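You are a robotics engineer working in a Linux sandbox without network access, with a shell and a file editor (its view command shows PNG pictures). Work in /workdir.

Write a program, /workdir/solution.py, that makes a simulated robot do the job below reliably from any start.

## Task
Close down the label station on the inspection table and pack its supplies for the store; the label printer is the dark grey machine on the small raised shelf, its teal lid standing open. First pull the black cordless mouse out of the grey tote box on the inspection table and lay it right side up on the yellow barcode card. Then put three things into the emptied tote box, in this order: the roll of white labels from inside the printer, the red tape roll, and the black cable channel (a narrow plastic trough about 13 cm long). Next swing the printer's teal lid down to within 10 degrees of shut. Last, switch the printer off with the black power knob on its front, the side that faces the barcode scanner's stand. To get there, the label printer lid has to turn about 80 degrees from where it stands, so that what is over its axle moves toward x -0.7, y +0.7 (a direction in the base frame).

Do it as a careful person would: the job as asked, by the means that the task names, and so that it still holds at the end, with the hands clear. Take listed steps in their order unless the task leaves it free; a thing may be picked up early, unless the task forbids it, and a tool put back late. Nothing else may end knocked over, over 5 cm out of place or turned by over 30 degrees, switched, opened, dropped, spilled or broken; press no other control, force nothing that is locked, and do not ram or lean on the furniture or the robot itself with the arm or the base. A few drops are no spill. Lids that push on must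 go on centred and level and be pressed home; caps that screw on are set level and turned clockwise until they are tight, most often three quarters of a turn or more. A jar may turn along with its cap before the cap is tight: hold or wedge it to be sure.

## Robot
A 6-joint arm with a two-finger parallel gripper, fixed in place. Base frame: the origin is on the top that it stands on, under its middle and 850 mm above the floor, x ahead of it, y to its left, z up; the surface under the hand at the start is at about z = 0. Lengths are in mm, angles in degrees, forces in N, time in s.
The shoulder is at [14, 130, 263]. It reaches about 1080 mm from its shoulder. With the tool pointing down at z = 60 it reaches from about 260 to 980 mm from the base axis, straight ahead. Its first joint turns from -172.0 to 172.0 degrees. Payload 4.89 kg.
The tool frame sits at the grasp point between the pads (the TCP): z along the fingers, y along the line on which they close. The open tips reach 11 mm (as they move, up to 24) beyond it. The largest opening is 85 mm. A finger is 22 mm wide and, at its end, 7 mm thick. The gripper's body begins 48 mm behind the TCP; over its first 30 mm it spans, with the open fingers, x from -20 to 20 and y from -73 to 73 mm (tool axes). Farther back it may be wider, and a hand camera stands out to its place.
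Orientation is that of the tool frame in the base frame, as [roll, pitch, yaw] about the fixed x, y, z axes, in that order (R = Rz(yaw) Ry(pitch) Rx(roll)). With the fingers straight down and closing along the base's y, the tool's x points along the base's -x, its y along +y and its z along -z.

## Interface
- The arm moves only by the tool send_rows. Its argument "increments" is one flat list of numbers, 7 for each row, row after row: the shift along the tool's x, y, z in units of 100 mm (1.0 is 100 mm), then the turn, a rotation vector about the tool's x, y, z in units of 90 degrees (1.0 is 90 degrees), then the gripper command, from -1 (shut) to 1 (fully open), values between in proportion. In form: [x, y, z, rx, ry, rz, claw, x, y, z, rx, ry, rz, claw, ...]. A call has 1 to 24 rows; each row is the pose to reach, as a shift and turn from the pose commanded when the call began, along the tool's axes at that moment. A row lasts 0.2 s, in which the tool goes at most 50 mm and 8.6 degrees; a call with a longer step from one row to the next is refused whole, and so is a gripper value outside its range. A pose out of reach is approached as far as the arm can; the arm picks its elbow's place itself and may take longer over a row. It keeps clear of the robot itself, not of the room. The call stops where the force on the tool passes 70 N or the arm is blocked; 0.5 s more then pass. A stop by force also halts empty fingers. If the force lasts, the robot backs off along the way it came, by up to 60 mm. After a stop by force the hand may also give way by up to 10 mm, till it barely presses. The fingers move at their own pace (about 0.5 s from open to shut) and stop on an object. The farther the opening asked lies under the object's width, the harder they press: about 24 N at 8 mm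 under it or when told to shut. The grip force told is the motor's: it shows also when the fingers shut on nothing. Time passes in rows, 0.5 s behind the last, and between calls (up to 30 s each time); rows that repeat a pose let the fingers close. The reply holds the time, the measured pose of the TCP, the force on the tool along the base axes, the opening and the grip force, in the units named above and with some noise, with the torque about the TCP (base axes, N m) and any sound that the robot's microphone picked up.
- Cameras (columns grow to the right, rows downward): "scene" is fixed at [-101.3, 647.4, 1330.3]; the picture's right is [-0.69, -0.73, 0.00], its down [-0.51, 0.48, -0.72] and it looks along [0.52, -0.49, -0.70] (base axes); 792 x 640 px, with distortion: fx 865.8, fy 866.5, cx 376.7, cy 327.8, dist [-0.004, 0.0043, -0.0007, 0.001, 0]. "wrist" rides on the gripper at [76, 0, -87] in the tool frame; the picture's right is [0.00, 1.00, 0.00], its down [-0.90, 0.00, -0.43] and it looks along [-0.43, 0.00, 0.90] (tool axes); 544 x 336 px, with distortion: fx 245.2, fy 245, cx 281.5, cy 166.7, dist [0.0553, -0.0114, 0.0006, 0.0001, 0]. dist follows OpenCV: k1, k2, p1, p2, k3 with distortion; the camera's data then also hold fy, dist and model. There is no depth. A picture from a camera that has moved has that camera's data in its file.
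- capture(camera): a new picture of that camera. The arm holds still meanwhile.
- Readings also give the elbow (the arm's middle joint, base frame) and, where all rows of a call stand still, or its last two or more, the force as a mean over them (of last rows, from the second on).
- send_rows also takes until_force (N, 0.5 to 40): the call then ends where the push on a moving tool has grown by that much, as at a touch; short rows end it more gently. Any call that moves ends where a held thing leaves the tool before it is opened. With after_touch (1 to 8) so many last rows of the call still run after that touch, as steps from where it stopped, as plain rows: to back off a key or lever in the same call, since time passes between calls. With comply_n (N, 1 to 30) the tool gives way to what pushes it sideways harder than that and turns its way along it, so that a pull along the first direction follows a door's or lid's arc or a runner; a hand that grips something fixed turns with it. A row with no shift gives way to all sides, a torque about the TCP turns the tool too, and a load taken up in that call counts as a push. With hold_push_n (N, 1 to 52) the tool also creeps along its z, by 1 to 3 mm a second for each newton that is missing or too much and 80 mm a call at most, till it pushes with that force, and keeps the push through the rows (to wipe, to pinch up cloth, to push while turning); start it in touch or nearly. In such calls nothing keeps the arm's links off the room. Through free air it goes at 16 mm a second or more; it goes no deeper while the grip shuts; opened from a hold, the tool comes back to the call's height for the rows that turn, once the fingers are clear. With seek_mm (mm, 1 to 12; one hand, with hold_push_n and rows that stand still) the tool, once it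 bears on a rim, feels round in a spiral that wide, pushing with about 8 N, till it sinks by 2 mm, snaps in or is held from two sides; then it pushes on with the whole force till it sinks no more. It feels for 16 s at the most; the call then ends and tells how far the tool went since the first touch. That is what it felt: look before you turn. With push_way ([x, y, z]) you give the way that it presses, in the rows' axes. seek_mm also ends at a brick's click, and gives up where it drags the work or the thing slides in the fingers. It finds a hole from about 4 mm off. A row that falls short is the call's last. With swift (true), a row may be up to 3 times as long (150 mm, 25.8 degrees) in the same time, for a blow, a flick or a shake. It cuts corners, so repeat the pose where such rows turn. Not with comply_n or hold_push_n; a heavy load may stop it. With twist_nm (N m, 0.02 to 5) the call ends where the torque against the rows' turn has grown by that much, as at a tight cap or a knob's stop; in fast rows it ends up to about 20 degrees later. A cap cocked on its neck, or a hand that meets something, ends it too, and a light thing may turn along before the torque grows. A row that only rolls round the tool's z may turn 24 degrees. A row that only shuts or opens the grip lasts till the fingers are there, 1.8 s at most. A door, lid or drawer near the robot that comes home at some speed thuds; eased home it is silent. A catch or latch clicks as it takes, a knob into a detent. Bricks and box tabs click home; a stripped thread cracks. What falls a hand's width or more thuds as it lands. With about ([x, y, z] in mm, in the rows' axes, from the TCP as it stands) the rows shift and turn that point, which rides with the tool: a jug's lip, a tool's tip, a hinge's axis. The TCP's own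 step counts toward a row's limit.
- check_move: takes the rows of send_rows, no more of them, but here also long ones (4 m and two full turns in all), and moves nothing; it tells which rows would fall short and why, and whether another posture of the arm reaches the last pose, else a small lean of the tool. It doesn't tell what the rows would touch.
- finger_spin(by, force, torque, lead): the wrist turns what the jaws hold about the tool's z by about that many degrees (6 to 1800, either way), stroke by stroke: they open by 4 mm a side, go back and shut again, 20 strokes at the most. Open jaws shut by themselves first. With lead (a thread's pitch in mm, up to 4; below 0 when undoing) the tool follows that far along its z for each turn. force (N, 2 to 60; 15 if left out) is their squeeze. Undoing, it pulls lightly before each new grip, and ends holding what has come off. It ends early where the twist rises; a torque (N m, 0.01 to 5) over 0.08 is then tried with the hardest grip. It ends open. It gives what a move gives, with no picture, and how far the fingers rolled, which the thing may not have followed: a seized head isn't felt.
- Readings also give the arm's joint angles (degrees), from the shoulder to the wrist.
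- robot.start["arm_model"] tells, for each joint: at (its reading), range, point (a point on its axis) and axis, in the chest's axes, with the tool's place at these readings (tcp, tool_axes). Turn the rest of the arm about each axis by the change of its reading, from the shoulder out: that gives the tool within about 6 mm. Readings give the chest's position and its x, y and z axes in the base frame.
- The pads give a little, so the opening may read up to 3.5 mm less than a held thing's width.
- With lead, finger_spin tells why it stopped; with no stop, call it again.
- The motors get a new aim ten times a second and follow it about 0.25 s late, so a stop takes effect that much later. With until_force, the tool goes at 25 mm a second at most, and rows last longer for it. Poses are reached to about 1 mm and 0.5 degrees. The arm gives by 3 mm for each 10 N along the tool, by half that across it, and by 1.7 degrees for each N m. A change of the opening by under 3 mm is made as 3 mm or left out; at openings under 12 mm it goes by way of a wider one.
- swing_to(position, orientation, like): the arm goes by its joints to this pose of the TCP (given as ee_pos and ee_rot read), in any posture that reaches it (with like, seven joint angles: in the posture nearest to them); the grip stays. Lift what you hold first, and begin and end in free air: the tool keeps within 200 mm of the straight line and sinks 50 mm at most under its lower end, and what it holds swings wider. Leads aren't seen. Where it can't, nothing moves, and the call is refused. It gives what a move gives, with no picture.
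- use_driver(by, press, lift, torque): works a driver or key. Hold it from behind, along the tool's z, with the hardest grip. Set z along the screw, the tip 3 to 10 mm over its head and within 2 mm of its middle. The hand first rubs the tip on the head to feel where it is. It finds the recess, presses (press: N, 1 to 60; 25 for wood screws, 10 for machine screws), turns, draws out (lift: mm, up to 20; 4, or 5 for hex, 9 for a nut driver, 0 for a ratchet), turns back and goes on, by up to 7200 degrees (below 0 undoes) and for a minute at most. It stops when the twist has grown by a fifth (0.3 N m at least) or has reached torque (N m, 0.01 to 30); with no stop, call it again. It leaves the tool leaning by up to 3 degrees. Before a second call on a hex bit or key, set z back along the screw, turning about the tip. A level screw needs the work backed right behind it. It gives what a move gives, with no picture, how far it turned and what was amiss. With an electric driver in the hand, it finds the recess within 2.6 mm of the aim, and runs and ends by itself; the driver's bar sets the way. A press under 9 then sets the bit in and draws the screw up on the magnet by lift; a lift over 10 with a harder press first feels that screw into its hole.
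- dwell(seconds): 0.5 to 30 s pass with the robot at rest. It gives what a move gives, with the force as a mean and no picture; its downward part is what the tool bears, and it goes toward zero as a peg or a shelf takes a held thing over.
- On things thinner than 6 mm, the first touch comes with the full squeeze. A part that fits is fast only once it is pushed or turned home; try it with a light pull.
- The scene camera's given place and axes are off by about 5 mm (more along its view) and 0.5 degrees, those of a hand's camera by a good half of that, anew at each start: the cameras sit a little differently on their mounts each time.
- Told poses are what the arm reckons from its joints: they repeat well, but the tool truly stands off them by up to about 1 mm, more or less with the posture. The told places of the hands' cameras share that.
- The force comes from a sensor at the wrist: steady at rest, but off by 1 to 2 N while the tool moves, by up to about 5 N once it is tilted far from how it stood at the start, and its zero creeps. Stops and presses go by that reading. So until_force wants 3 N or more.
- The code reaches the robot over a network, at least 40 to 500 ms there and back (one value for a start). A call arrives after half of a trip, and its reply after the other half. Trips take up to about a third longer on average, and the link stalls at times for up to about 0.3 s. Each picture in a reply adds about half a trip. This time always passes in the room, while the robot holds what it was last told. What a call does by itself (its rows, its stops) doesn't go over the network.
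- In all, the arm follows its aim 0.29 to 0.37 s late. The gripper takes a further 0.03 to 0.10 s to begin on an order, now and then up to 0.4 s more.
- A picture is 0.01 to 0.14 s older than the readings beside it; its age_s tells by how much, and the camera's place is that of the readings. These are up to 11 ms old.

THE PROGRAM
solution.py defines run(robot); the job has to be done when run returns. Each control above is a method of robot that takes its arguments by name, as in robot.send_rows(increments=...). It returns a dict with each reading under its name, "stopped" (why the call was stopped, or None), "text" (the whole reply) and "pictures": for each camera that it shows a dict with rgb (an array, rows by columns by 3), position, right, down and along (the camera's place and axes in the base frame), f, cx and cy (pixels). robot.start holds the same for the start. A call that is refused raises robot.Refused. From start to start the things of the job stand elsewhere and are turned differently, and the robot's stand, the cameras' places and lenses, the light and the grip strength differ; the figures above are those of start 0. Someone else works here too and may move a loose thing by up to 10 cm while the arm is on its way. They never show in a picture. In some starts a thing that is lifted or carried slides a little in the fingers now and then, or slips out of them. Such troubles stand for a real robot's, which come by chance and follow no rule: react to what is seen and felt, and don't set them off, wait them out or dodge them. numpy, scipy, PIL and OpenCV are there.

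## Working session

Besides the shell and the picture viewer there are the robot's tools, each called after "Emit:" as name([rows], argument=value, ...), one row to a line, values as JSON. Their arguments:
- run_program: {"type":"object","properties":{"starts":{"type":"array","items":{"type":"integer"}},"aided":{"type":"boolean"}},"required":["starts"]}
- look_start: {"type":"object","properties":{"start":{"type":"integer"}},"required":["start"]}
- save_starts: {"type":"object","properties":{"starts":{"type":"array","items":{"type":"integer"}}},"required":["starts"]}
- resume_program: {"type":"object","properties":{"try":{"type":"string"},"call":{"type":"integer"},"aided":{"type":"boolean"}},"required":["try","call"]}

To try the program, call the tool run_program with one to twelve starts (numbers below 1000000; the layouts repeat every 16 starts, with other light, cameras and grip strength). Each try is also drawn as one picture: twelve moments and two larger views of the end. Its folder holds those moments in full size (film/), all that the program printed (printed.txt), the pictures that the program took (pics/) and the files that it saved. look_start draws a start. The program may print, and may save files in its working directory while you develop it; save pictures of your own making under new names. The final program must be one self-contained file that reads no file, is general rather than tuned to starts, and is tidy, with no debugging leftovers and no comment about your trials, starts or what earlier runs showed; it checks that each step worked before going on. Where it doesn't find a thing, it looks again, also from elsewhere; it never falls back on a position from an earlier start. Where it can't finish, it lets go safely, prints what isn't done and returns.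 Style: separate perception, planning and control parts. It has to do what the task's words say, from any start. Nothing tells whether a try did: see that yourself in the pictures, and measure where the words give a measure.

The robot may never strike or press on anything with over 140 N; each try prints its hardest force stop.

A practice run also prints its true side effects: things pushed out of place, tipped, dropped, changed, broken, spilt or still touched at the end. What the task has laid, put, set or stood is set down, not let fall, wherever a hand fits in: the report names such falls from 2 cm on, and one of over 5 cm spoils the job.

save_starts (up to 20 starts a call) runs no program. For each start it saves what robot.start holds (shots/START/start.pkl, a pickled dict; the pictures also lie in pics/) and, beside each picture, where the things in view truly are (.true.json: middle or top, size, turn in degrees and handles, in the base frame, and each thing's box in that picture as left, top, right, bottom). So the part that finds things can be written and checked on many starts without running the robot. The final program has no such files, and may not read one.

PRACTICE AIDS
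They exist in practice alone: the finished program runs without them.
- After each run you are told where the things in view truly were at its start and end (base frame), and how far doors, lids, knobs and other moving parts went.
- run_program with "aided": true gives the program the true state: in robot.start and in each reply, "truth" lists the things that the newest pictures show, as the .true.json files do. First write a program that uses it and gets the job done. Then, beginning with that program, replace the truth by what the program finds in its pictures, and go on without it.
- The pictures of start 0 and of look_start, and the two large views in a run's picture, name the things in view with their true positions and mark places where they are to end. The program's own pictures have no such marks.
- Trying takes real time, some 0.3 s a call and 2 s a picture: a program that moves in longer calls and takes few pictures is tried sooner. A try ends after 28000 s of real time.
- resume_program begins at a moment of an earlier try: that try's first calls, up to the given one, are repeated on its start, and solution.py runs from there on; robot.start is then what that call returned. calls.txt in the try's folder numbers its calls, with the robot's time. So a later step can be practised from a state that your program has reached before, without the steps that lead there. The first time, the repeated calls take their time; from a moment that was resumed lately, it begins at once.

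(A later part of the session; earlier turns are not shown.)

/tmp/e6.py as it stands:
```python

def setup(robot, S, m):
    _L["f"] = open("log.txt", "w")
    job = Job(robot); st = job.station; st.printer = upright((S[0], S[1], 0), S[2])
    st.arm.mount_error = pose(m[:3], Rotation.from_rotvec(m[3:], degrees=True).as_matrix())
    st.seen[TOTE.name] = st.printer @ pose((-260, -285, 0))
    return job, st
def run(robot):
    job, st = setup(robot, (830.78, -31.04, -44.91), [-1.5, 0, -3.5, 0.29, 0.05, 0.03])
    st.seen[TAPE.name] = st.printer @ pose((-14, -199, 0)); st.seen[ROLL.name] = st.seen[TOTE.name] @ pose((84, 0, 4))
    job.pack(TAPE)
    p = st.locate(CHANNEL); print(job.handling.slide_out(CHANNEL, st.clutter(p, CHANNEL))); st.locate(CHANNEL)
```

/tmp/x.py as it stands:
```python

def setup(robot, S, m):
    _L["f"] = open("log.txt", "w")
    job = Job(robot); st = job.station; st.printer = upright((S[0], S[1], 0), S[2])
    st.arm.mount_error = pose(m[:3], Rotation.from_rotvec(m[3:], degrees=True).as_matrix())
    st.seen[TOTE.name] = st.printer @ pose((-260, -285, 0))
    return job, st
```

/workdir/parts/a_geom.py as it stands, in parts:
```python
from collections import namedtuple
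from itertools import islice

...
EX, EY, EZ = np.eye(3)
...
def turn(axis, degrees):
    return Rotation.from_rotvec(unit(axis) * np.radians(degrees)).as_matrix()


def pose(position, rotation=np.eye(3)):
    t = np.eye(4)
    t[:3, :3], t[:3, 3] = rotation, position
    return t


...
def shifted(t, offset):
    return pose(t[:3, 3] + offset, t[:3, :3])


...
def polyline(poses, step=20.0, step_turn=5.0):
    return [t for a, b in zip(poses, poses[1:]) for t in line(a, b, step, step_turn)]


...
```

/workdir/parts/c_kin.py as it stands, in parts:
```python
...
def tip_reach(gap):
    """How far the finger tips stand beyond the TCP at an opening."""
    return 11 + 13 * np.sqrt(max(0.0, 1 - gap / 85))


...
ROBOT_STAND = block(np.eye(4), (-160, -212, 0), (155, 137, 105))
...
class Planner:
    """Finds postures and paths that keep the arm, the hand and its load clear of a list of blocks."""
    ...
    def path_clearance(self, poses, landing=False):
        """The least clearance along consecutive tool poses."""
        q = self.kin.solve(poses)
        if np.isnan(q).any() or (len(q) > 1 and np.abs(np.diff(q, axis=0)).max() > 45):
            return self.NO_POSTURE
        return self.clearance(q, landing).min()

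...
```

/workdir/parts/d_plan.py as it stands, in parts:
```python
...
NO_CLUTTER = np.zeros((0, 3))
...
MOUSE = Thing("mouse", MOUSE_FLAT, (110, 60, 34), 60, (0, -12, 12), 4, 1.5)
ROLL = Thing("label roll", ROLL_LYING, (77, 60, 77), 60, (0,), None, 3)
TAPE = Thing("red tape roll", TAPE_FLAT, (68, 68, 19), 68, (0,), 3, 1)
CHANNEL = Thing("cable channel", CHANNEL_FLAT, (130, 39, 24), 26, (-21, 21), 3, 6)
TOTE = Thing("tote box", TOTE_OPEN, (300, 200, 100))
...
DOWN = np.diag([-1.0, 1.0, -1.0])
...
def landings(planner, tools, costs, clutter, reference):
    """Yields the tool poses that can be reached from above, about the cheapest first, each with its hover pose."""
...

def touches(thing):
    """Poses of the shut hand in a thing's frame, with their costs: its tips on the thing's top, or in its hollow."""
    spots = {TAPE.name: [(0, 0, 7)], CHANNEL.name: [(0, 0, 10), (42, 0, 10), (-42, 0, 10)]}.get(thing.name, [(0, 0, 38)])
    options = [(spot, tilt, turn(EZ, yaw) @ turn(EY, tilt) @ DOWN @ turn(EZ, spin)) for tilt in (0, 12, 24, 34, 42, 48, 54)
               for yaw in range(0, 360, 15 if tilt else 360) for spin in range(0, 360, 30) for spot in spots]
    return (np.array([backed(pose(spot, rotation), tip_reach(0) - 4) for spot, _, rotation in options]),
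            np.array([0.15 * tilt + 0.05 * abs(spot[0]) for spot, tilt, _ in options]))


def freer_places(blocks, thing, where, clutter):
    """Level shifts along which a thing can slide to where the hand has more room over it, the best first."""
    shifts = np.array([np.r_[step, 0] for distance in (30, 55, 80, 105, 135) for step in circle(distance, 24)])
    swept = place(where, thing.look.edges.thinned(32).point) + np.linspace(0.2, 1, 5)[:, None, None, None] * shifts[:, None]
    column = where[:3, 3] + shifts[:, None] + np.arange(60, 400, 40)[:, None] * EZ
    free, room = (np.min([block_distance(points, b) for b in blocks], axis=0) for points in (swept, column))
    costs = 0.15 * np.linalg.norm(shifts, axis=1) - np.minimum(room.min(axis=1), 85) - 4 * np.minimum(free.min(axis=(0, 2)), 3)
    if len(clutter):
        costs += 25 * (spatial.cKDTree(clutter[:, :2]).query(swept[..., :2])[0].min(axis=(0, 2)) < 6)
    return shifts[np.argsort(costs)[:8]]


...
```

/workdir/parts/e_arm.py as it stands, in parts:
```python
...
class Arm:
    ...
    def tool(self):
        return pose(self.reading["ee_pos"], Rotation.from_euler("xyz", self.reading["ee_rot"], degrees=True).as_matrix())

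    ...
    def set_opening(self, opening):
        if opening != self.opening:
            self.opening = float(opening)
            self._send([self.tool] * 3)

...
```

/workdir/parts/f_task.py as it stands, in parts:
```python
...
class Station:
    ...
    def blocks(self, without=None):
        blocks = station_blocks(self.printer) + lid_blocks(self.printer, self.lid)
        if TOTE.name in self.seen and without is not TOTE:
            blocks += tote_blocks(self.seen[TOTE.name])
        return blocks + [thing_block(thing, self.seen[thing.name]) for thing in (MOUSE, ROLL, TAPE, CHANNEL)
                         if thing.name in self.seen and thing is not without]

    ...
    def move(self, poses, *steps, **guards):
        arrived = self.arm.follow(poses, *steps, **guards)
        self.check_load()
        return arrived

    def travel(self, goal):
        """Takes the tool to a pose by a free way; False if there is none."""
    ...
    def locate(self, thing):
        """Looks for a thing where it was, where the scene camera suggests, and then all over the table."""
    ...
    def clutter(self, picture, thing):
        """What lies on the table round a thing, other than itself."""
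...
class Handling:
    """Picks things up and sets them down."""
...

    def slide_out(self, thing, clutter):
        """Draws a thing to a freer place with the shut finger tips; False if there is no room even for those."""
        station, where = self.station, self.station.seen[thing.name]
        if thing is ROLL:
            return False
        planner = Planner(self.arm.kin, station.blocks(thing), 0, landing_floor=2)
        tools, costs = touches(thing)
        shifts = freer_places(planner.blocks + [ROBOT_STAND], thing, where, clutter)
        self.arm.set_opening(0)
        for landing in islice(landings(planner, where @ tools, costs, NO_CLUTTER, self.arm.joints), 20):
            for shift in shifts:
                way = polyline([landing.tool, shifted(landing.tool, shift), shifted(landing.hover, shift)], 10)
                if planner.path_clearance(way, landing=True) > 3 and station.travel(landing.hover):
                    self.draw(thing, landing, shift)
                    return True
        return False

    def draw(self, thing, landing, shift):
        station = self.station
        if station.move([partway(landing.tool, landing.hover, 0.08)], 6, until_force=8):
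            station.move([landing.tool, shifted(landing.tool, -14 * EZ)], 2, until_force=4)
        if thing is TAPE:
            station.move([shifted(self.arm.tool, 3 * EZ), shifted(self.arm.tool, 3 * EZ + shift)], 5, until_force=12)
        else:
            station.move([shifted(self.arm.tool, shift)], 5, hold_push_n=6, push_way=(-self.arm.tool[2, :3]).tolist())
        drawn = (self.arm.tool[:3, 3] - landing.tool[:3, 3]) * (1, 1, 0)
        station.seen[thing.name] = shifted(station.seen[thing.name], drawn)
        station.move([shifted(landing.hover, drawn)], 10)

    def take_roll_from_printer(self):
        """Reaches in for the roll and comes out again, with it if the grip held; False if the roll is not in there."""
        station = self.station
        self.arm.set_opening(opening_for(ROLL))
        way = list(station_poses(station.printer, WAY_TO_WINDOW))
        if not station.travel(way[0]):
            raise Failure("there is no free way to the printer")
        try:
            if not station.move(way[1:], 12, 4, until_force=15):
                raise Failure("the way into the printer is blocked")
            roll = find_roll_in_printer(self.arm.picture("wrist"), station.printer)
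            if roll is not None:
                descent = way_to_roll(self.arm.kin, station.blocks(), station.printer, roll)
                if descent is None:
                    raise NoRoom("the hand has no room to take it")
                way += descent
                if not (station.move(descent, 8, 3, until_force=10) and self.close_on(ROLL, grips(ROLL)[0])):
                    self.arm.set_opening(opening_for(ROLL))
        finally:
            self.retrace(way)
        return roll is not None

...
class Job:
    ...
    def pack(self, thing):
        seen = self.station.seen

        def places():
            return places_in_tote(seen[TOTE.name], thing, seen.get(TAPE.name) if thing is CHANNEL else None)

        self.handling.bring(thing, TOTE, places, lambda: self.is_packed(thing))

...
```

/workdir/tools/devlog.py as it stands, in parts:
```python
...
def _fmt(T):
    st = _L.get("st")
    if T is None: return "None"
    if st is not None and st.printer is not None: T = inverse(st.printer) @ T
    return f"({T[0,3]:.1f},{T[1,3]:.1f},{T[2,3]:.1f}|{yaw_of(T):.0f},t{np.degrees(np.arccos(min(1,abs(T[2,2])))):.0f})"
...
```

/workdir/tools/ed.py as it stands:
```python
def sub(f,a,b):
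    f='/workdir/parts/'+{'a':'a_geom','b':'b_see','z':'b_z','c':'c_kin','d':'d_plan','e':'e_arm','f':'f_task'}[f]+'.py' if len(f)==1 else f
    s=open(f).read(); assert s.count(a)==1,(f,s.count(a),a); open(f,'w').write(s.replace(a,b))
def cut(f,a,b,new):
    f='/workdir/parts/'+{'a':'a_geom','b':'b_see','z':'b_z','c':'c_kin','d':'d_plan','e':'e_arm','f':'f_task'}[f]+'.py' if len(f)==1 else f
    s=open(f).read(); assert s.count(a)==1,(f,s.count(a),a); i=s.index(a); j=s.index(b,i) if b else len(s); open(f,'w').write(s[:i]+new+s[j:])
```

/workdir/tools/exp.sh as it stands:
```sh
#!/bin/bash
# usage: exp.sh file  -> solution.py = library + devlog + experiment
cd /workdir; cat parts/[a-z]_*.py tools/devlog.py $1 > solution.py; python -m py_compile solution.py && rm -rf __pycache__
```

```bash
cd /workdir; grep -v "sightings\|picture" runs/017_start45/log.txt | cut -c1-190; cat /tmp/d0.txt
```

```text
[0] plan_pick red tape roll tilt -20 cost 4.9 (-13.2,-201.9,22.6|-75,t20) False 3.7s
[1] _send t=226 n=24  (29.4,-240.3,213.9|-150,t28) err=0.7 F=[0.3, -0.3, 0.7] gap=85.1   0.0s
[2] _send t=230 n=14  (-1.1,-246.9,149.7|-75,t20) err=0.5 F=[0.3, -0.2, 1.2] gap=85.1   0.0s
[3] still_there tote box True q=(0.81, np.float64(0.27), array([2.9, 0.4])) 0.0s
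[4] _send t=236 n=24  (26.4,-260.9,145.8|160,t49) err=0.3 F=[0.0, -0.5, 0.3] gap=85.1   0.0s
[5] _send t=239 n=10  (45.4,-275.5,154.1|108,t59) err=0.4 F=[0.4, 0.4, 0.8] gap=85.1   0.0s
[6] plan_pick None 0.3s
[6] clutter 164 0.0s
[7] _send t=242 n=3  (45.3,-275.4,154.0|108,t59) err=0.1 F=[0.3, 0.4, 0.9] gap=0.0   0.0s
[8] _send t=248 n=22  (10.5,-220.5,122.0|-143,t42) err=0.3 F=[0.3, -0.3, 0.2] gap=0.0   0.0s
[9] _send t=253 n=22 {'until_force': 8} (29.1,-152.1,44.4|-143,t42) err=18.9 F=[1.0, -0.1, 1.9] gap=0.0 stopped in row 20: the force on the tool changed by as much as was asked; t  0.0s
[10] _send t=259 n=24 {'until_force': 12} (28.7,-263.2,46.4|-143,t42) err=1.0 F=[0.3, -0.1, 0.1] gap=0.0   0.0s
[11] _send t=261 n=6 {'until_force': 12} (28.8,-286.9,47.0|-143,t42) err=0.4 F=[0.6, -0.3, 0.2] gap=0.0   0.0s
[12] _send t=264 n=13  (4.5,-374.4,122.7|-143,t42) err=1.1 F=[0.5, -0.4, 0.2] gap=0.0   0.0s
[12] slide_out red tape roll True 0.4s
[13] _send t=270 n=24  (-7.8,-276.7,218.4|2,t21) err=0.9 F=[0.3, -0.2, 0.6] gap=0.0   0.0s
[14] plan_pick None 0.3s
[14] clutter 0 0.0s
[15] _send t=275 n=14  (64.0,-220.5,121.3|-37,t42) err=1.0 F=[-0.2, -0.1, 0.5] gap=0.0   0.0s
[16] _send t=281 n=22 {'until_force': 8} (45.9,-150.8,44.3|-37,t42) err=18.4 F=[0.5, 0.3, 2.4] gap=0.0 stopped in row 20: the force on the tool changed by as much as was asked; t  0.0s
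[17] _send t=286 n=24 {'until_force': 12} (45.3,-266.1,46.7|-37,t42) err=0.8 F=[0.7, -0.2, 0.7] gap=0.0   0.0s
[18] _send t=288 n=5 {'until_force': 12} (45.8,-286.1,46.6|-37,t42) err=0.8 F=[-0.1, 0.0, 0.8] gap=0.0   0.0s
[19] _send t=292 n=13  (67.8,-374.1,122.8|-37,t42) err=1.7 F=[0.3, -0.1, 0.1] gap=0.0   0.0s
[19] slide_out red tape roll True 0.4s
[20] _send t=296 n=14  (2.5,-275.3,216.8|2,t21) err=1.5 F=[-0.2, -0.5, 0.1] gap=0.0   0.0s
[22] _send t=298 n=3  (2.7,-275.2,217.6|2,t21) err=0.8 F=[0.1, -0.4, 0.3] gap=85.1   0.0s
[22] plan_pick None 0.3s
[23] _send t=302 n=14  (-283.2,-251.0,306.0|-58,t21) err=1.8 F=[0.0, -0.1, 1.0] gap=85.1   0.0s
[25] _send t=310 n=24  (-73.4,-247.5,222.1|168,t38) err=0.9 F=[0.8, -0.1, 0.7] gap=85.1   0.0s
[26] _send t=314 n=13  (45.4,-274.6,154.5|107,t59) err=0.4 F=[-0.3, -0.1, 0.9] gap=85.1   0.0s
[27] plan_pick None 0.3s
[28] _send t=316 n=3  (45.4,-274.6,154.7|108,t59) err=0.7 F=[0.4, 0.1, 1.0] gap=85.1   0.0s
[29] plan_pick None 0.3s
[29] clutter 165 0.0s
[30] _send t=319 n=3  (45.4,-274.6,154.6|108,t59) err=0.1 F=[0.4, 0.2, 0.9] gap=0.0   0.0s
[31] _send t=324 n=22  (10.0,-218.5,121.4|-143,t42) err=0.9 F=[0.4, -0.3, 0.1] gap=0.0   0.0s
[32] _send t=330 n=22 {'until_force': 8} (29.2,-149.8,44.2|-143,t42) err=18.4 F=[1.1, 0.1, 1.6] gap=0.0 stopped in row 20: the force on the tool changed by as much as was asked; t  0.0s
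[33] _send t=336 n=24 {'until_force': 12} (28.8,-261.1,45.9|-143,t42) err=1.4 F=[0.4, -0.2, -0.1] gap=0.0   0.0s
[34] _send t=338 n=6 {'until_force': 12} (29.2,-284.8,47.6|-143,t42) err=0.5 F=[0.3, -0.2, 0.1] gap=0.0   0.0s
[35] _send t=341 n=13  (5.8,-372.0,121.9|-143,t42) err=0.3 F=[0.4, -0.4, 0.6] gap=0.0   0.0s
[35] slide_out red tape roll True 0.5s
[36] _send t=347 n=24  (-7.9,-274.6,217.6|2,t21) err=0.3 F=[0.3, -0.3, -0.4] gap=0.0   0.0s
[37] plan_pick None 0.3s
[37] clutter 0 0.0s
[38] _send t=353 n=19  (109.9,-191.4,122.2|-83,t42) err=0.4 F=[0.3, -0.4, 0.7] gap=0.0   0.0s
[39] _send t=358 n=22 {'until_force': 8} (60.6,-140.0,44.1|-83,t42) err=18.5 F=[-0.1, 0.3, 1.9] gap=0.0 stopped in row 21: the force on the tool changed by as much as was asked; t  0.0s
[40] _send t=364 n=24 {'until_force': 12} (59.8,-252.1,46.7|-83,t42) err=1.4 F=[0.0, 0.4, 0.5] gap=0.0   0.0s
[41] _send t=366 n=6 {'until_force': 12} (60.7,-274.8,47.8|-83,t42) err=0.8 F=[0.4, 0.1, 0.7] gap=0.0   0.0s
[42] _send t=370 n=13  (123.9,-338.9,122.0|-83,t42) err=0.7 F=[0.4, 0.2, 0.5] gap=0.0   0.0s
[42] slide_out red tape roll True 0.5s
[43] _send t=375 n=21  (92.9,-261.6,217.4|-178,t21) err=1.4 F=[0.0, -0.3, 0.9] gap=0.0   0.0s
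[45] _send t=378 n=3  (92.9,-261.6,217.2|-178,t21) err=0.2 F=[-0.1, -0.2, 0.8] gap=85.1   0.0s
[45] plan_pick None 0.2s
[46] _send t=382 n=13  (-231.1,-255.1,309.1|-138,t21) err=2.0 F=[0.2, -0.1, 0.8] gap=85.1   0.0s
[48] _send t=388 n=15  (75.9,-250.6,170.5|178,t49) err=1.2 F=[0.0, -0.2, 1.1] gap=85.1   0.0s
[49] plan_pick None 0.3s
[50] _send t=390 n=3  (75.2,-253.2,170.6|178,t49) err=0.9 F=[0.2, -0.1, 0.9] gap=85.1   0.0s
[51] plan_pick None 0.3s
[51] clutter 172 0.0s
[52] _send t=393 n=3  (75.2,-253.1,171.0|178,t49) err=0.4 F=[0.2, 0.2, 1.3] gap=0.0   0.0s
[53] _send t=399 n=21  (126.4,-169.9,122.1|-68,t42) err=0.4 F=[0.1, 0.2, 1.4] gap=0.0   0.0s
[54] _send t=404 n=22 {'until_force': 8} (64.5,-133.3,44.2|-68,t42) err=18.2 F=[0.2, 0.6, 2.0] gap=0.0 stopped in row 20: the force on the tool changed by as much as was asked; t  0.0s
[55] _send t=410 n=24 {'until_force': 12} (64.6,-245.1,46.1|-68,t42) err=1.4 F=[-0.5, 0.1, 1.2] gap=0.0   0.0s
[56] _send t=412 n=6 {'until_force': 12} (64.3,-268.1,47.7|-68,t42) err=0.6 F=[0.1, -0.1, 0.8] gap=0.0   0.0s
[57] _send t=415 n=13  (142.1,-313.6,121.8|-68,t42) err=0.7 F=[-0.1, 0.1, 1.1] gap=0.0   0.0s
[57] slide_out red tape roll True 0.4s
[58] _send t=421 n=23  (93.7,-258.6,217.7|-178,t21) err=0.5 F=[0.2, -0.2, 1.2] gap=0.0   0.0s
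[59] plan_pick None 0.3s
[59] clutter 0 0.0s
[60] _send t=427 n=21  (125.2,-168.5,122.2|-68,t42) err=0.5 F=[-0.2, -0.3, 1.5] gap=0.0   0.0s
[61] _send t=433 n=22 {'until_force': 8} (64.1,-131.2,44.2|-68,t42) err=18.1 F=[0.0, 0.6, 1.6] gap=0.0 stopped in row 20: the force on the tool changed by as much as was asked; t  0.0s
[62] _send t=439 n=24 {'until_force': 12} (64.0,-247.6,46.9|-68,t42) err=1.5 F=[-0.4, 0.2, 1.0] gap=0.0   0.0s
[63] _send t=440 n=5 {'until_force': 12} (63.9,-265.8,47.0|-68,t42) err=0.4 F=[-0.2, 0.3, 0.7] gap=0.0   0.0s
[64] _send t=444 n=13  (141.8,-310.8,121.8|-68,t42) err=0.5 F=[0.2, 0.2, 1.3] gap=0.0   0.0s
[64] slide_out red tape roll True 0.4s
[65] _send t=450 n=23  (93.0,-256.1,217.3|-178,t21) err=0.4 F=[0.4, 0.4, 0.4] gap=0.0   0.0s
[67] _send t=452 n=3  (93.0,-256.3,217.2|-178,t21) err=0.2 F=[0.4, 0.1, 0.5] gap=85.1   0.0s
[67] plan_pick None 0.3s
[68] _send t=457 n=14  (-230.7,-256.6,307.7|-139,t21) err=0.1 F=[0.4, -0.1, 0.7] gap=85.1   0.0s
[70] _send t=463 n=15  (73.9,-248.8,171.3|178,t49) err=2.0 F=[-0.1, 0.0, 1.0] gap=85.1   0.0s
[71] plan_pick None 0.3s
[72] _send t=465 n=3  (73.2,-251.3,170.2|178,t49) err=0.9 F=[0.2, 0.2, 0.7] gap=85.1   0.0s
[73] plan_pick None 0.3s
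[73] clutter 168 0.0s
[74] _send t=468 n=3  (73.3,-251.4,170.2|178,t49) err=0.1 F=[0.2, -0.1, 0.7] gap=0.0   0.0s
[75] _send t=474 n=21  (124.8,-167.8,122.5|-68,t42) err=0.5 F=[-0.1, 0.4, 0.9] gap=0.0   0.0s
[76] _send t=479 n=22 {'until_force': 8} (63.7,-132.6,44.2|-68,t42) err=18.9 F=[-0.3, 0.5, 1.7] gap=0.0 stopped in row 20: the force on the tool changed by as much as was asked; t  0.0s
[77] _send t=485 n=24 {'until_force': 12} (63.5,-244.5,46.4|-68,t42) err=1.3 F=[-0.1, -0.1, 1.1] gap=0.0   0.0s
[78] _send t=487 n=6 {'until_force': 12} (64.2,-267.5,48.0|-68,t42) err=1.1 F=[-0.1, 0.7, 1.3] gap=0.0   0.0s
[79] _send t=490 n=13  (141.3,-312.7,122.3|-68,t42) err=1.2 F=[0.1, 0.4, 0.7] gap=0.0   0.0s
[79] slide_out red tape roll True 0.5s
[80] _send t=496 n=23  (93.6,-257.1,217.8|-178,t21) err=0.9 F=[0.2, -0.2, 0.8] gap=0.0   0.0s
[81] plan_pick None 0.3s
[81] clutter 0 0.0s
[82] _send t=503 n=23  (124.3,-167.6,121.8|-68,t42) err=0.6 F=[-0.2, 0.3, 0.8] gap=0.0   0.0s
[83] _send t=509 n=22 {'until_force': 8} (62.4,-130.2,44.3|-68,t42) err=18.1 F=[-0.3, 1.0, 3.6] gap=0.0 stopped in row 21: the force on the tool changed by as much as was asked; t  0.0s
[84] _send t=514 n=24 {'until_force': 12} (63.0,-246.2,46.7|-68,t42) err=1.4 F=[0.2, 0.4, 1.3] gap=0.0   0.0s
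[85] _send t=516 n=5 {'until_force': 12} (61.7,-264.8,46.2|-68,t42) err=1.3 F=[0.3, 0.2, 1.2] gap=0.0   0.0s
[86] _send t=520 n=13  (140.4,-310.4,122.5|-68,t42) err=0.8 F=[-0.2, 0.2, 1.2] gap=0.0   0.0s
[86] slide_out red tape roll True 0.5s
[87] _send t=525 n=23  (90.7,-254.9,217.7|-178,t21) err=0.3 F=[-0.2, 0.0, 0.6] gap=0.0   0.0s
[89] _send t=528 n=3  (90.8,-254.9,217.7|-178,t21) err=0.1 F=[0.0, 0.0, 0.7] gap=85.1   0.0s
[89] plan_pick None 0.2s
[90] _send t=532 n=14  (-230.9,-257.0,306.6|-138,t21) err=1.3 F=[0.3, 0.1, 0.8] gap=85.1   0.0s
[92] _send t=538 n=18  (65.5,-259.3,163.2|160,t54) err=0.7 F=[0.3, 0.0, 1.0] gap=85.1   0.0s
[93] plan_pick None 0.2s
[94] _send t=541 n=3  (65.5,-259.3,163.2|160,t54) err=0.4 F=[0.2, 0.0, 1.2] gap=85.1   0.0s
[95] plan_pick None 0.2s
[95] clutter 168 0.0s
[96] _send t=544 n=3  (65.0,-258.4,163.1|160,t54) err=1.0 F=[0.3, -0.3, 0.9] gap=0.0   0.0s
[97] _send t=547 n=9  (107.4,-188.4,122.2|-158,t42) err=0.8 F=[0.2, 0.1, 0.7] gap=0.0   0.0s
[98] _send t=552 n=22 {'until_force': 8} (55.8,-136.5,42.8|-158,t42) err=16.8 F=[0.4, 0.3, 2.4] gap=0.0 stopped in row 21: the force on the tool changed by as much as was asked; t  0.0s
[99] _send t=558 n=24 {'until_force': 12} (56.2,-248.0,45.6|-158,t42) err=0.8 F=[0.0, 0.2, 0.7] gap=0.0   0.0s
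[100] _send t=560 n=6 {'until_force': 12} (56.0,-271.3,45.5|-158,t42) err=0.6 F=[0.1, 0.1, 1.0] gap=0.0   0.0s
[101] _send t=564 n=13  (120.1,-335.5,122.0|-158,t42) err=0.4 F=[0.1, 0.3, 0.8] gap=0.0   0.0s
[101] slide_out red tape roll True 0.4s
[102] _send t=566 n=8  (86.8,-258.3,218.4|-178,t21) err=0.9 F=[0.3, 0.0, 1.0] gap=0.0   0.0s
[103] plan_pick None 0.2s
[103] clutter 0 0.0s
[104] _send t=573 n=24  (122.6,-166.5,121.5|-68,t42) err=1.3 F=[-0.1, 0.0, 1.3] gap=0.0   0.0s
[105] _send t=574 n=2  (123.0,-165.0,122.2|-68,t42) err=0.5 F=[0.1, 0.1, 1.3] gap=0.0   0.0s
[106] _send t=580 n=22 {'until_force': 8} (61.1,-129.2,44.3|-68,t42) err=18.3 F=[0.1, 0.4, 2.1] gap=0.0 stopped in row 20: the force on the tool changed by as much as was asked; t  0.0s
[107] _send t=585 n=24 {'until_force': 12} (62.1,-244.7,47.0|-67,t42) err=1.3 F=[0.0, 0.1, 1.1] gap=0.0   0.0s
[108] _send t=587 n=5 {'until_force': 12} (61.6,-264.4,47.1|-68,t42) err=0.8 F=[0.1, 0.3, 1.4] gap=0.0   0.0s
[109] _send t=591 n=13  (139.3,-309.5,121.7|-68,t42) err=0.7 F=[0.0, 0.6, 1.0] gap=0.0   0.0s
[109] slide_out red tape roll True 0.4s
[110] _send t=596 n=23  (90.1,-255.1,218.0|-178,t21) err=0.6 F=[0.7, -0.4, 0.5] gap=0.0   0.0s
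[112] _send t=599 n=3  (90.2,-255.2,217.9|-178,t21) err=0.1 F=[0.4, -0.2, 0.4] gap=85.1   0.0s
[112] plan_pick None 0.2s
[113] _send t=603 n=14  (-231.1,-255.1,308.6|-138,t21) err=1.6 F=[0.3, -0.3, 1.0] gap=85.1   0.0s
[115] _send t=610 n=18  (64.4,-257.4,162.7|161,t54) err=0.7 F=[0.3, -0.1, 0.7] gap=85.1   0.0s
[116] plan_pick None 0.2s
[117] _send t=612 n=3  (63.5,-258.2,163.6|161,t54) err=0.5 F=[0.3, 0.0, 0.9] gap=85.1   0.0s
[118] plan_pick None 0.2s
[118] clutter 166 0.0s
[119] _send t=615 n=3  (63.6,-258.1,163.5|161,t54) err=0.1 F=[0.1, -0.1, 1.1] gap=0.0   0.0s
[120] _send t=618 n=9  (105.8,-186.3,122.2|-158,t42) err=0.4 F=[0.3, -0.2, 1.0] gap=0.0   0.0s
[121] _send t=624 n=22 {'until_force': 8} (54.7,-135.2,42.7|-158,t42) err=16.8 F=[0.5, 0.6, 2.7] gap=0.0 stopped in row 21: the force on the tool changed by as much as was asked; t  0.0s
[122] _send t=629 n=24 {'until_force': 12} (54.6,-246.5,45.4|-158,t42) err=0.6 F=[0.4, 0.1, 0.7] gap=0.0   0.0s
[123] _send t=631 n=6 {'until_force': 12} (54.4,-270.2,45.9|-158,t42) err=0.3 F=[0.5, 0.4, 0.7] gap=0.0   0.0s
[124] _send t=635 n=13  (118.7,-334.5,121.7|-158,t42) err=0.8 F=[0.7, 0.1, 0.7] gap=0.0   0.0s
[124] slide_out red tape roll True 0.4s
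[125] _send t=637 n=8  (85.1,-257.7,217.5|-178,t21) err=0.4 F=[0.4, -0.1, 0.8] gap=0.0   0.0s
[126] plan_pick None 0.2s
[126] clutter 0 0.0s
[127] _send t=644 n=21  (120.9,-163.9,121.9|-68,t42) err=0.9 F=[-0.1, 0.1, 1.0] gap=0.0   0.0s
[128] _send t=649 n=22 {'until_force': 8} (58.6,-127.2,44.2|-68,t42) err=17.4 F=[0.3, 0.8, 3.6] gap=0.0 stopped in row 21: the force on the tool changed by as much as was asked; t  0.0s
[129] _send t=655 n=24 {'until_force': 12} (59.6,-239.1,46.3|-68,t42) err=1.8 F=[0.4, 0.1, 1.0] gap=0.0   0.0s
[130] _send t=657 n=6 {'until_force': 12} (58.3,-262.0,47.0|-68,t42) err=0.3 F=[0.1, -0.2, 1.1] gap=0.0   0.0s
[131] _send t=660 n=13  (136.5,-308.0,121.7|-68,t42) err=1.0 F=[0.2, 0.4, 1.5] gap=0.0   0.0s
[131] slide_out red tape roll True 0.5s
[132] _send t=666 n=23  (87.8,-252.5,217.8|-178,t22) err=0.7 F=[0.3, -0.1, 0.7] gap=0.0   0.0s
[134] _send t=669 n=3  (87.9,-252.6,217.8|-178,t22) err=0.1 F=[0.3, -0.2, 0.9] gap=85.1   0.0s
[134] plan_pick None 0.2s
[135] _send t=673 n=14  (-231.4,-256.6,307.4|-138,t21) err=0.6 F=[0.0, -0.2, 0.9] gap=85.1   0.0s
[137] _send t=679 n=18  (62.7,-255.7,162.8|161,t54) err=0.5 F=[0.3, 0.1, 0.7] gap=85.1   0.0s
[138] plan_pick None 0.2s
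[139] _send t=682 n=3  (62.7,-255.9,162.7|160,t54) err=0.7 F=[0.3, -0.1, 0.9] gap=85.1   0.0s
[140] plan_pick None 0.2s
[140] clutter 163 0.0s
[141] _send t=685 n=3  (62.7,-255.9,162.6|160,t54) err=0.1 F=[0.4, 0.0, 1.1] gap=0.0   0.0s
[142] _send t=688 n=9  (104.6,-185.3,122.5|-158,t42) err=0.5 F=[0.2, 0.2, 0.7] gap=0.0   0.0s
[143] _send t=693 n=22 {'until_force': 8} (53.3,-132.2,42.7|-158,t42) err=16.1 F=[0.4, 0.2, 2.0] gap=0.0 stopped in row 21: the force on the tool changed by as much as was asked; t  0.0s
[144] _send t=699 n=24 {'until_force': 12} (53.2,-248.2,44.7|-158,t42) err=1.4 F=[0.0, 0.2, 0.8] gap=0.0   0.0s
[145] _send t=701 n=5 {'until_force': 12} (52.6,-267.6,46.0|-158,t42) err=0.7 F=[0.2, 0.2, 0.7] gap=0.0   0.0s
[146] _send t=704 n=13  (115.5,-332.0,122.2|-158,t42) err=1.1 F=[0.6, 0.3, 0.6] gap=0.0   0.0s
[146] slide_out red tape roll True 0.5s
[147] _send t=707 n=8  (84.5,-254.4,217.8|-178,t21) err=1.1 F=[0.0, 0.0, 0.5] gap=0.0   0.0s
[148] plan_pick None 0.2s
[148] clutter 0 0.0s
[149] _send t=714 n=22  (119.3,-162.1,121.3|-68,t42) err=1.1 F=[0.1, -0.2, 1.3] gap=0.0   0.0s
[150] _send t=719 n=22 {'until_force': 8} (57.3,-125.8,44.3|-68,t42) err=18.0 F=[-0.2, 0.7, 1.6] gap=0.0 stopped in row 21: the force on the tool changed by as much as was asked; t  0.0s
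[151] _send t=725 n=24 {'until_force': 12} (57.3,-236.9,46.4|-68,t42) err=0.9 F=[0.3, 0.3, 1.1] gap=0.0   0.0s
[152] _send t=727 n=6 {'until_force': 12} (57.3,-260.8,47.2|-68,t42) err=0.3 F=[0.1, 0.3, 1.1] gap=0.0   0.0s
[153] _send t=730 n=13  (134.8,-306.0,122.1|-68,t42) err=0.8 F=[-0.3, -0.3, 1.1] gap=0.0   0.0s
[153] slide_out red tape roll True 0.5s
[154] _send t=736 n=23  (86.9,-251.8,217.6|-178,t21) err=0.9 F=[0.4, -0.1, 0.7] gap=0.0   0.0s
[156] _send t=738 n=3  (86.9,-251.8,217.5|-178,t21) err=0.1 F=[0.4, 0.2, 0.9] gap=85.1   0.0s
[156] plan_pick None 0.2s
[157] _send t=743 n=14  (-231.4,-255.3,308.4|-138,t21) err=1.4 F=[-0.2, 0.0, 0.7] gap=85.1   0.0s
[159] _send t=749 n=18  (60.6,-254.0,163.3|160,t54) err=0.3 F=[0.2, 0.0, 0.6] gap=85.1   0.0s
[160] plan_pick None 0.2s
[161] _send t=751 n=3  (60.9,-255.0,163.1|160,t54) err=0.5 F=[0.0, -0.2, 0.8] gap=85.1   0.0s
[162] plan_pick None 0.2s
[162] clutter 165 0.0s
[163] _send t=754 n=3  (60.9,-255.0,163.1|160,t54) err=0.0 F=[0.2, -0.1, 0.9] gap=0.0   0.0s
[164] _send t=758 n=11  (119.0,-161.7,122.0|-143,t42) err=0.2 F=[-0.2, 0.2, 1.3] gap=0.0   0.0s
[165] _send t=763 n=22 {'until_force': 8} (55.9,-123.9,42.7|-143,t42) err=16.1 F=[0.5, 0.2, 2.2] gap=0.0 stopped in row 21: the force on the tool changed by as much as was asked; t  0.0s
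[166] _send t=769 n=24 {'until_force': 12} (56.5,-235.6,45.3|-143,t42) err=1.2 F=[0.3, 0.3, 1.1] gap=0.0   0.0s
[167] _send t=771 n=6 {'until_force': 12} (56.0,-259.0,45.3|-143,t42) err=0.5 F=[-0.2, 0.2, 1.0] gap=0.0   0.0s
[168] _send t=774 n=13  (132.8,-304.4,122.7|-143,t42) err=1.6 F=[0.1, 0.2, 0.7] gap=0.0   0.0s
[168] slide_out red tape roll True 0.4s
[169] _send t=777 n=9  (85.5,-248.9,217.5|-178,t21) err=0.7 F=[0.2, -0.4, 0.8] gap=0.0   0.0s
[171] _send t=780 n=8  (68.7,-232.9,179.4|-167,t43) err=0.8 F=[0.4, -0.1, 0.5] gap=0.0   0.0s
[172] plan_pick None 0.2s
[172] clutter 156 0.0s
[173] _send t=786 n=20  (117.7,-160.5,122.7|-68,t42) err=0.6 F=[0.0, 0.1, 1.5] gap=0.0   0.0s
[174] _send t=792 n=22 {'until_force': 8} (55.9,-124.6,44.2|-68,t42) err=18.2 F=[-0.1, 0.6, 3.7] gap=0.0 stopped in row 20: the force on the tool changed by as much as was asked; t  0.0s
[175] _send t=798 n=24 {'until_force': 12} (56.7,-236.3,46.6|-68,t42) err=1.4 F=[-0.1, 0.0, 1.3] gap=0.0   0.0s
[176] _send t=800 n=6 {'until_force': 12} (55.3,-259.7,47.1|-68,t42) err=0.4 F=[-0.2, -0.1, 1.2] gap=0.0   0.0s
[177] _send t=803 n=13  (132.9,-304.7,122.5|-68,t42) err=0.7 F=[-0.1, -0.2, 1.0] gap=0.0   0.0s
[177] slide_out red tape roll True 0.4s
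[178] _send t=809 n=23  (84.6,-250.0,217.5|-178,t21) err=0.4 F=[-0.1, -0.1, 0.9] gap=0.0   0.0s
[180] _send t=811 n=3  (84.5,-250.1,217.4|-178,t21) err=0.1 F=[0.0, -0.2, 0.9] gap=85.1   0.0s
[180] plan_pick None 0.2s
[181] _send t=816 n=14  (-230.8,-257.3,307.2|-138,t21) err=1.0 F=[0.0, 0.0, 0.5] gap=85.1   0.0s
[183] _send t=822 n=18  (58.8,-251.3,164.2|161,t54) err=1.2 F=[0.4, 0.0, 0.5] gap=85.1   0.0s
/workdir/tools/mc.py:25: RuntimeWarning: invalid value encountered in arccos
  def draw(th,l,sh): st.seen[th.name]=shifted(st.seen[th.name],sh);bad.append(f't{np.degrees(np.arccos(-l.tool[2,2])):.0f}s{np.linalg.norm(sh):.0f}')
8 mouse 5/5 | (-171,-288,87) t0s55 | (-332,-284,78) t0s30 | (-341,-256,83) tnans55
8 red t 14/14
8 cable 14/14 | (72,-150,32) t24s105 | (95,-96,37) t24s80 | (119,-97,53) t24s55 | (92,-103,47) t24s105 | (87,-150,38) t24s105 | (127,-103,41) t24s55 | (98,-85,33) t24s80 | (156,-86,40) t24s30
13 mouse 5/5 | (-167,-297,-81) t0s55 | (-342,-256,77) tnans55 | (-187,-260,-77) t0s30 | (-354,-284,83) t0s55
13 red t 14/14 | (4,-138,-1) t34s135 | (42,-141,-2) t34s135 | (-99,-146,-5) t42s135 | (56,-144,-13) t34s135 | (50,-140,-28) t34s135
13 cable 14/14 | (236,-78,42) t12s30 | (90,-107,43) t24s80
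0 mouse 5/5 | (-341,-290,-75) t0s30 | (-344,-293,79) t0s30
0 red t 14/14
0 cable 11/14 | (73,-73,-28) t34s135 | (57,-127,1) FAIL | (54,-130,-25) AWK21 | (60,-105,-17) FAIL
3 mouse 5/5 | (-181,-314,88) tnans55 | (-172,-283,78) t0s55 | (-352,-296,89) t0s55
3 red t 13/14 | (-70,-170,11) t34s105 | (-19,-133,-0) t42s135 | (-51,-139,9) t42s135 | (15,-138,8) t42s135 | (-20,-144,7) t34s135 | (-82,-127,6) FAIL
3 cable 14/14
6 mouse 5/5 | (-335,-270,86) t0s30 | (-340,-262,-85) t0s30 | (-334,-258,88) t0s30
6 red t 14/14 | (41,-163,70) t34s105 | (14,-157,77) t34s105 | (29,-177,76) t24s105 | (30,-129,57) t42s135 | (-32,-156,66) t34s135 | (-20,-115,64) t42s135 | (-91,-150,78) t42s135 | (-74,-181,77) t34s105 | (27,-121,58) t42s135 | (-52,-168,76) t34s105
6 cable 14/14
14 mouse 5/5 | (-351,-277,-84) t0s55 | (-176,-259,85) t0s55
14 red t 14/14 | (0,-137,-81) t34s135 | (-41,-151,-87) t34s135 | (27,-105,80) t42s135 | (25,-112,-76) t42s135 | (11,-118,85) t42s135
14 cable 14/14
2 mouse 5/5 | (-320,-304,-81) t0s30 | (-324,-258,85) tnans30 | (-339,-303,-78) t12s30
2 red t 14/14 | (-21,-163,1) t34s105
2 cable 14/14
7 mouse 5/5 | (-182,-287,-81) t0s30 | (-179,-291,81) t0s30 | (-192,-283,-80) t0s30
7 red t 14/14
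7 cable 14/14
11 mouse 5/5 | (-347,-313,-76) t0s55
11 red t 14/14
```

```bash
cd /workdir; pkill -f mc.py; python - <<'E'
import sys;sys.path.insert(0,'tools')
from ed import *
cut('d','def touches(thing):','def freer_places','''def touches(thing):
    """Poses of the shut hand in a thing's frame, with their costs: the lowest edge of its tips is just over the thing."""
    poses, costs = [], []
    for tilt in (0, 12, 24, 34, 42, 48, 54):
        for yaw, spin in product(range(0, 360, 15 if tilt else 360), range(0, 360, 30)):
            rotation = turn(EZ, yaw) @ turn(EY, tilt) @ DOWN @ turn(EZ, spin)
            edge = rotation @ np.r_[(11, 7) * np.clip(-3 * rotation[2, :2], -1, 1), tip_reach(0)]
            for offset in (0, 30, -30, 52, -52) if thing is CHANNEL else (0,):
                poses.append(pose((offset, 0, thing.size[2] + 6) - edge, rotation))
                costs.append(0.15 * tilt + 0.05 * abs(offset))
    return np.array(poses), np.array(costs)


''')
sub('a','import islice','import islice, product')
cut('f','    def slide_out(self, thing, clutter):','    def take_roll_from_printer','''    def slide_out(self, thing, clutter):
        """Draws a thing to a freer place with the shut finger tips; False if there is no room even for those."""
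        if thing is ROLL:
            return False
        station, where = self.station, self.station.seen[thing.name]
        planner = Planner(self.arm.kin, station.blocks(thing), 0, landing_floor=0)
        tools, costs = touches(thing)
        down = -(6 if thing is MOUSE else thing.size[2] + 4) * EZ
        shifts = freer_places(planner.blocks + [ROBOT_STAND], thing, where, clutter)
        self.arm.set_opening(0)
        for landing in islice(landings(planner, where @ tools, costs, NO_CLUTTER, self.arm.joints), 60):
            for shift in shifts:
                way = [shifted(landing.tool, step) for step in (0, down, down + shift, shift)] + [shifted(landing.hover, shift)]
                if planner.path_clearance(polyline(way, 10), landing=True) > 3 and station.travel(landing.hover):
                    self.draw(thing, landing, down, shift)
                    return True
        return False

    def draw(self, thing, landing, down, shift):
        station = self.station
        if station.move([landing.tool], 6, until_force=8):
            station.move([shifted(landing.tool, down - 10 * EZ)], 2, until_force=4)
            station.move([shifted(self.arm.tool, shift)], 6, hold_push_n=5, push_way=(-self.arm.tool[2, :3]).tolist())
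            drawn = (self.arm.tool[:3, 3] - landing.tool[:3, 3]) * (1, 1, 0)
            station.seen[thing.name] = shifted(station.seen[thing.name], drawn)
            station.move([shifted(landing.tool, drawn), shifted(landing.hover, drawn)], 10)
        else:
            station.move([landing.hover], 10)

''')
E
sed -i 's/def draw(th,l,sh)/def draw(th,l,dn,sh)/; s/np.arccos(-l.tool\[2,2\])/np.arccos(min(1,-l.tool[2,2]))/' tools/mc.py
cat /tmp/x.py - > /tmp/e6.py <<'E'
def run(robot):
    job, st = setup(robot, (830.78, -31.04, -44.91), [-1.5, 0, -3.5, 0.29, 0.05, 0.03])
    st.seen[TAPE.name] = st.printer @ pose((37, -120, 0)); st.seen[ROLL.name] = st.seen[TOTE.name] @ pose((84, 0, 4))
    Handling.ATTEMPTS = 1
    job.pack(TAPE)
    global touches
    t0 = touches
    def touches(th):
        p, c = t0(th); return p, c + 30 * (p[:, 2, 2] < -0.85)
    for _ in range(2):
        p = st.locate(CHANNEL); print(_fmt(st.seen[CHANNEL.name]), job.handling.slide_out(CHANNEL, st.clutter(p, CHANNEL)), _fmt(st.seen[CHANNEL.name]))
    st.locate(CHANNEL); print(_fmt(st.seen[CHANNEL.name]))
E
tools/exp.sh /tmp/e6.py;  export OMP_NUM_THREADS=1; (nohup python tools/mc.py 0 3 8 13 6 14 > /tmp/d0.txt 2>&1 &)
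```

```text
(no output)
```

Emit:
resume_program(try="013_start45", call=71)

```text
start 45: the program crashed; ended at 246 s after 13 calls; force stops 0; side effects: none; picture: runs/018_start45/film.png
truly, at the start (base frame, mm): cordless mouse middle [445.0, -50.0, 21.0], turned 135.0 degrees; route card middle [565.0, -407.0, 0.0], turned 105.0 degrees; label roll middle [831.0, -32.0, 324.0], turned -135.0 degrees; order 4107 tote box top [445.0, -50.0, 4.0], turned 135.0 degrees; tape roll middle [680.0, -162.0, 10.0], turned -59.0 degrees; cable channel middle [856.0, -250.0, 12.0], turned -169.0 degrees; label printer lid middle [856.0, -57.0, 493.0], turned to 85.0 degrees (shut 0.0, open 85.0); label printer power switch middle [667.0, 33.0, 240.0], turned to 90.0 degrees (shut 0.0, open 90.0)
truly, at the end (base frame, mm): cordless mouse middle [566.0, -407.0, 18.0], turned -165.0 degrees; route card middle [565.0, -407.0, 0.0], turned 105.0 degrees; label roll middle [505.0, -110.0, 44.0], turned -133.0 degrees; order 4107 tote box top [445.0, -50.0, 4.0], turned 135.0 degrees; tape roll middle [772.0, -143.0, 10.0], turned -60.0 degrees; cable channel middle [856.0, -250.0, 12.0], turned -169.0 degrees; label printer lid middle [856.0, -57.0, 493.0], turned to 85.0 degrees (shut 0.0, open 85.0); label printer power switch middle [667.0, 33.0, 240.0], turned to 90.0 degrees (shut 0.0, open 90.0); harness connector middle [686.0, -516.0, 17.0], turned 0.0 degrees; label printer print button middle [656.0, 16.0, 315.0], slid to -0.0 (shut 0.0, open 5.0); tote box middle [445.0, -50.0, 50.0], turned 135.0 degrees; parts bin middle [898.0, -50.0, 55.0], turned -125.0 degrees; harness branch middle [473.0, -504.0, 9.0]; connector housing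 middle [552.0, -580.0, 11.0], turned 137.0 degrees
truly, parts that move: label printer lid turns from 0 (shut) to 85 (open) degrees: 85 at the start, 85 to 85 on the way, 85 at the end; label printer power switch turns from 0 (shut) to 90 (open) degrees: 90 at the start, 90 to 90 on the way, 90 at the end; label printer print button slides from 0 (shut) to 5 (open) mm: -0 at the start, -0 to -0 on the way, -0 at the end; grey holder clamp turns from 0 (shut) to 90 (open) degrees: 0 at the start, 0 to 0 on the way, 0 at the end
Traceback (most recent call last):
  File "solution.py", line 1777, in run
    job.pack(TAPE)
    ~~~~~~~~^^^^^^
  File "solution.py", line 1585, in pack
    self.handling.bring(thing, TOTE, places, lambda: self.is_packed(thing))
    ~~~~~~~~~~~~~~~~~~~^^^^^^^^^^^^^^^^^^^^^^^^^^^^^^^^^^^^^^^^^^^^^^^^^^^^
  File "solution.py", line 1528, in bring
    raise Failure(f"the {thing.name} could not be brought to the {target.name} ({trouble})")
<run_path>.Failure: the red tape roll could not be brought to the tote box (the hand has no room to take it)
```

```bash
cd /workdir; grep "hold_push\|until_force': 4\|slide_out\|plan_pick" runs/018_start45/log.txt | sed "s/'push_way.*\]}//" | cut -c1-150; cat /tmp/d0.txt | grep -o "^[0-9]* [a-z ]* [0-9/]*\|([-0-9,]*)[^|]*\(FAIL\|AWK[0-9]*\)" | tr '\n' ' '
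```

```text
[0] plan_pick None 0.3s
[2] plan_pick None 0.3s
[6] slide_out red tape roll True 0.5s
[8] plan_pick None 0.2s
[8] slide_out red tape roll False 0.4s
[9] plan_pick None 0.3s
0 mouse 5/5 0 red t 14/14 0 cable 10/14 (73,-73,-28) FAIL (57,-127,1) FAIL (54,-130,-25) AWK21 (60,-105,-17) FAIL 3 mouse 5/5 
```

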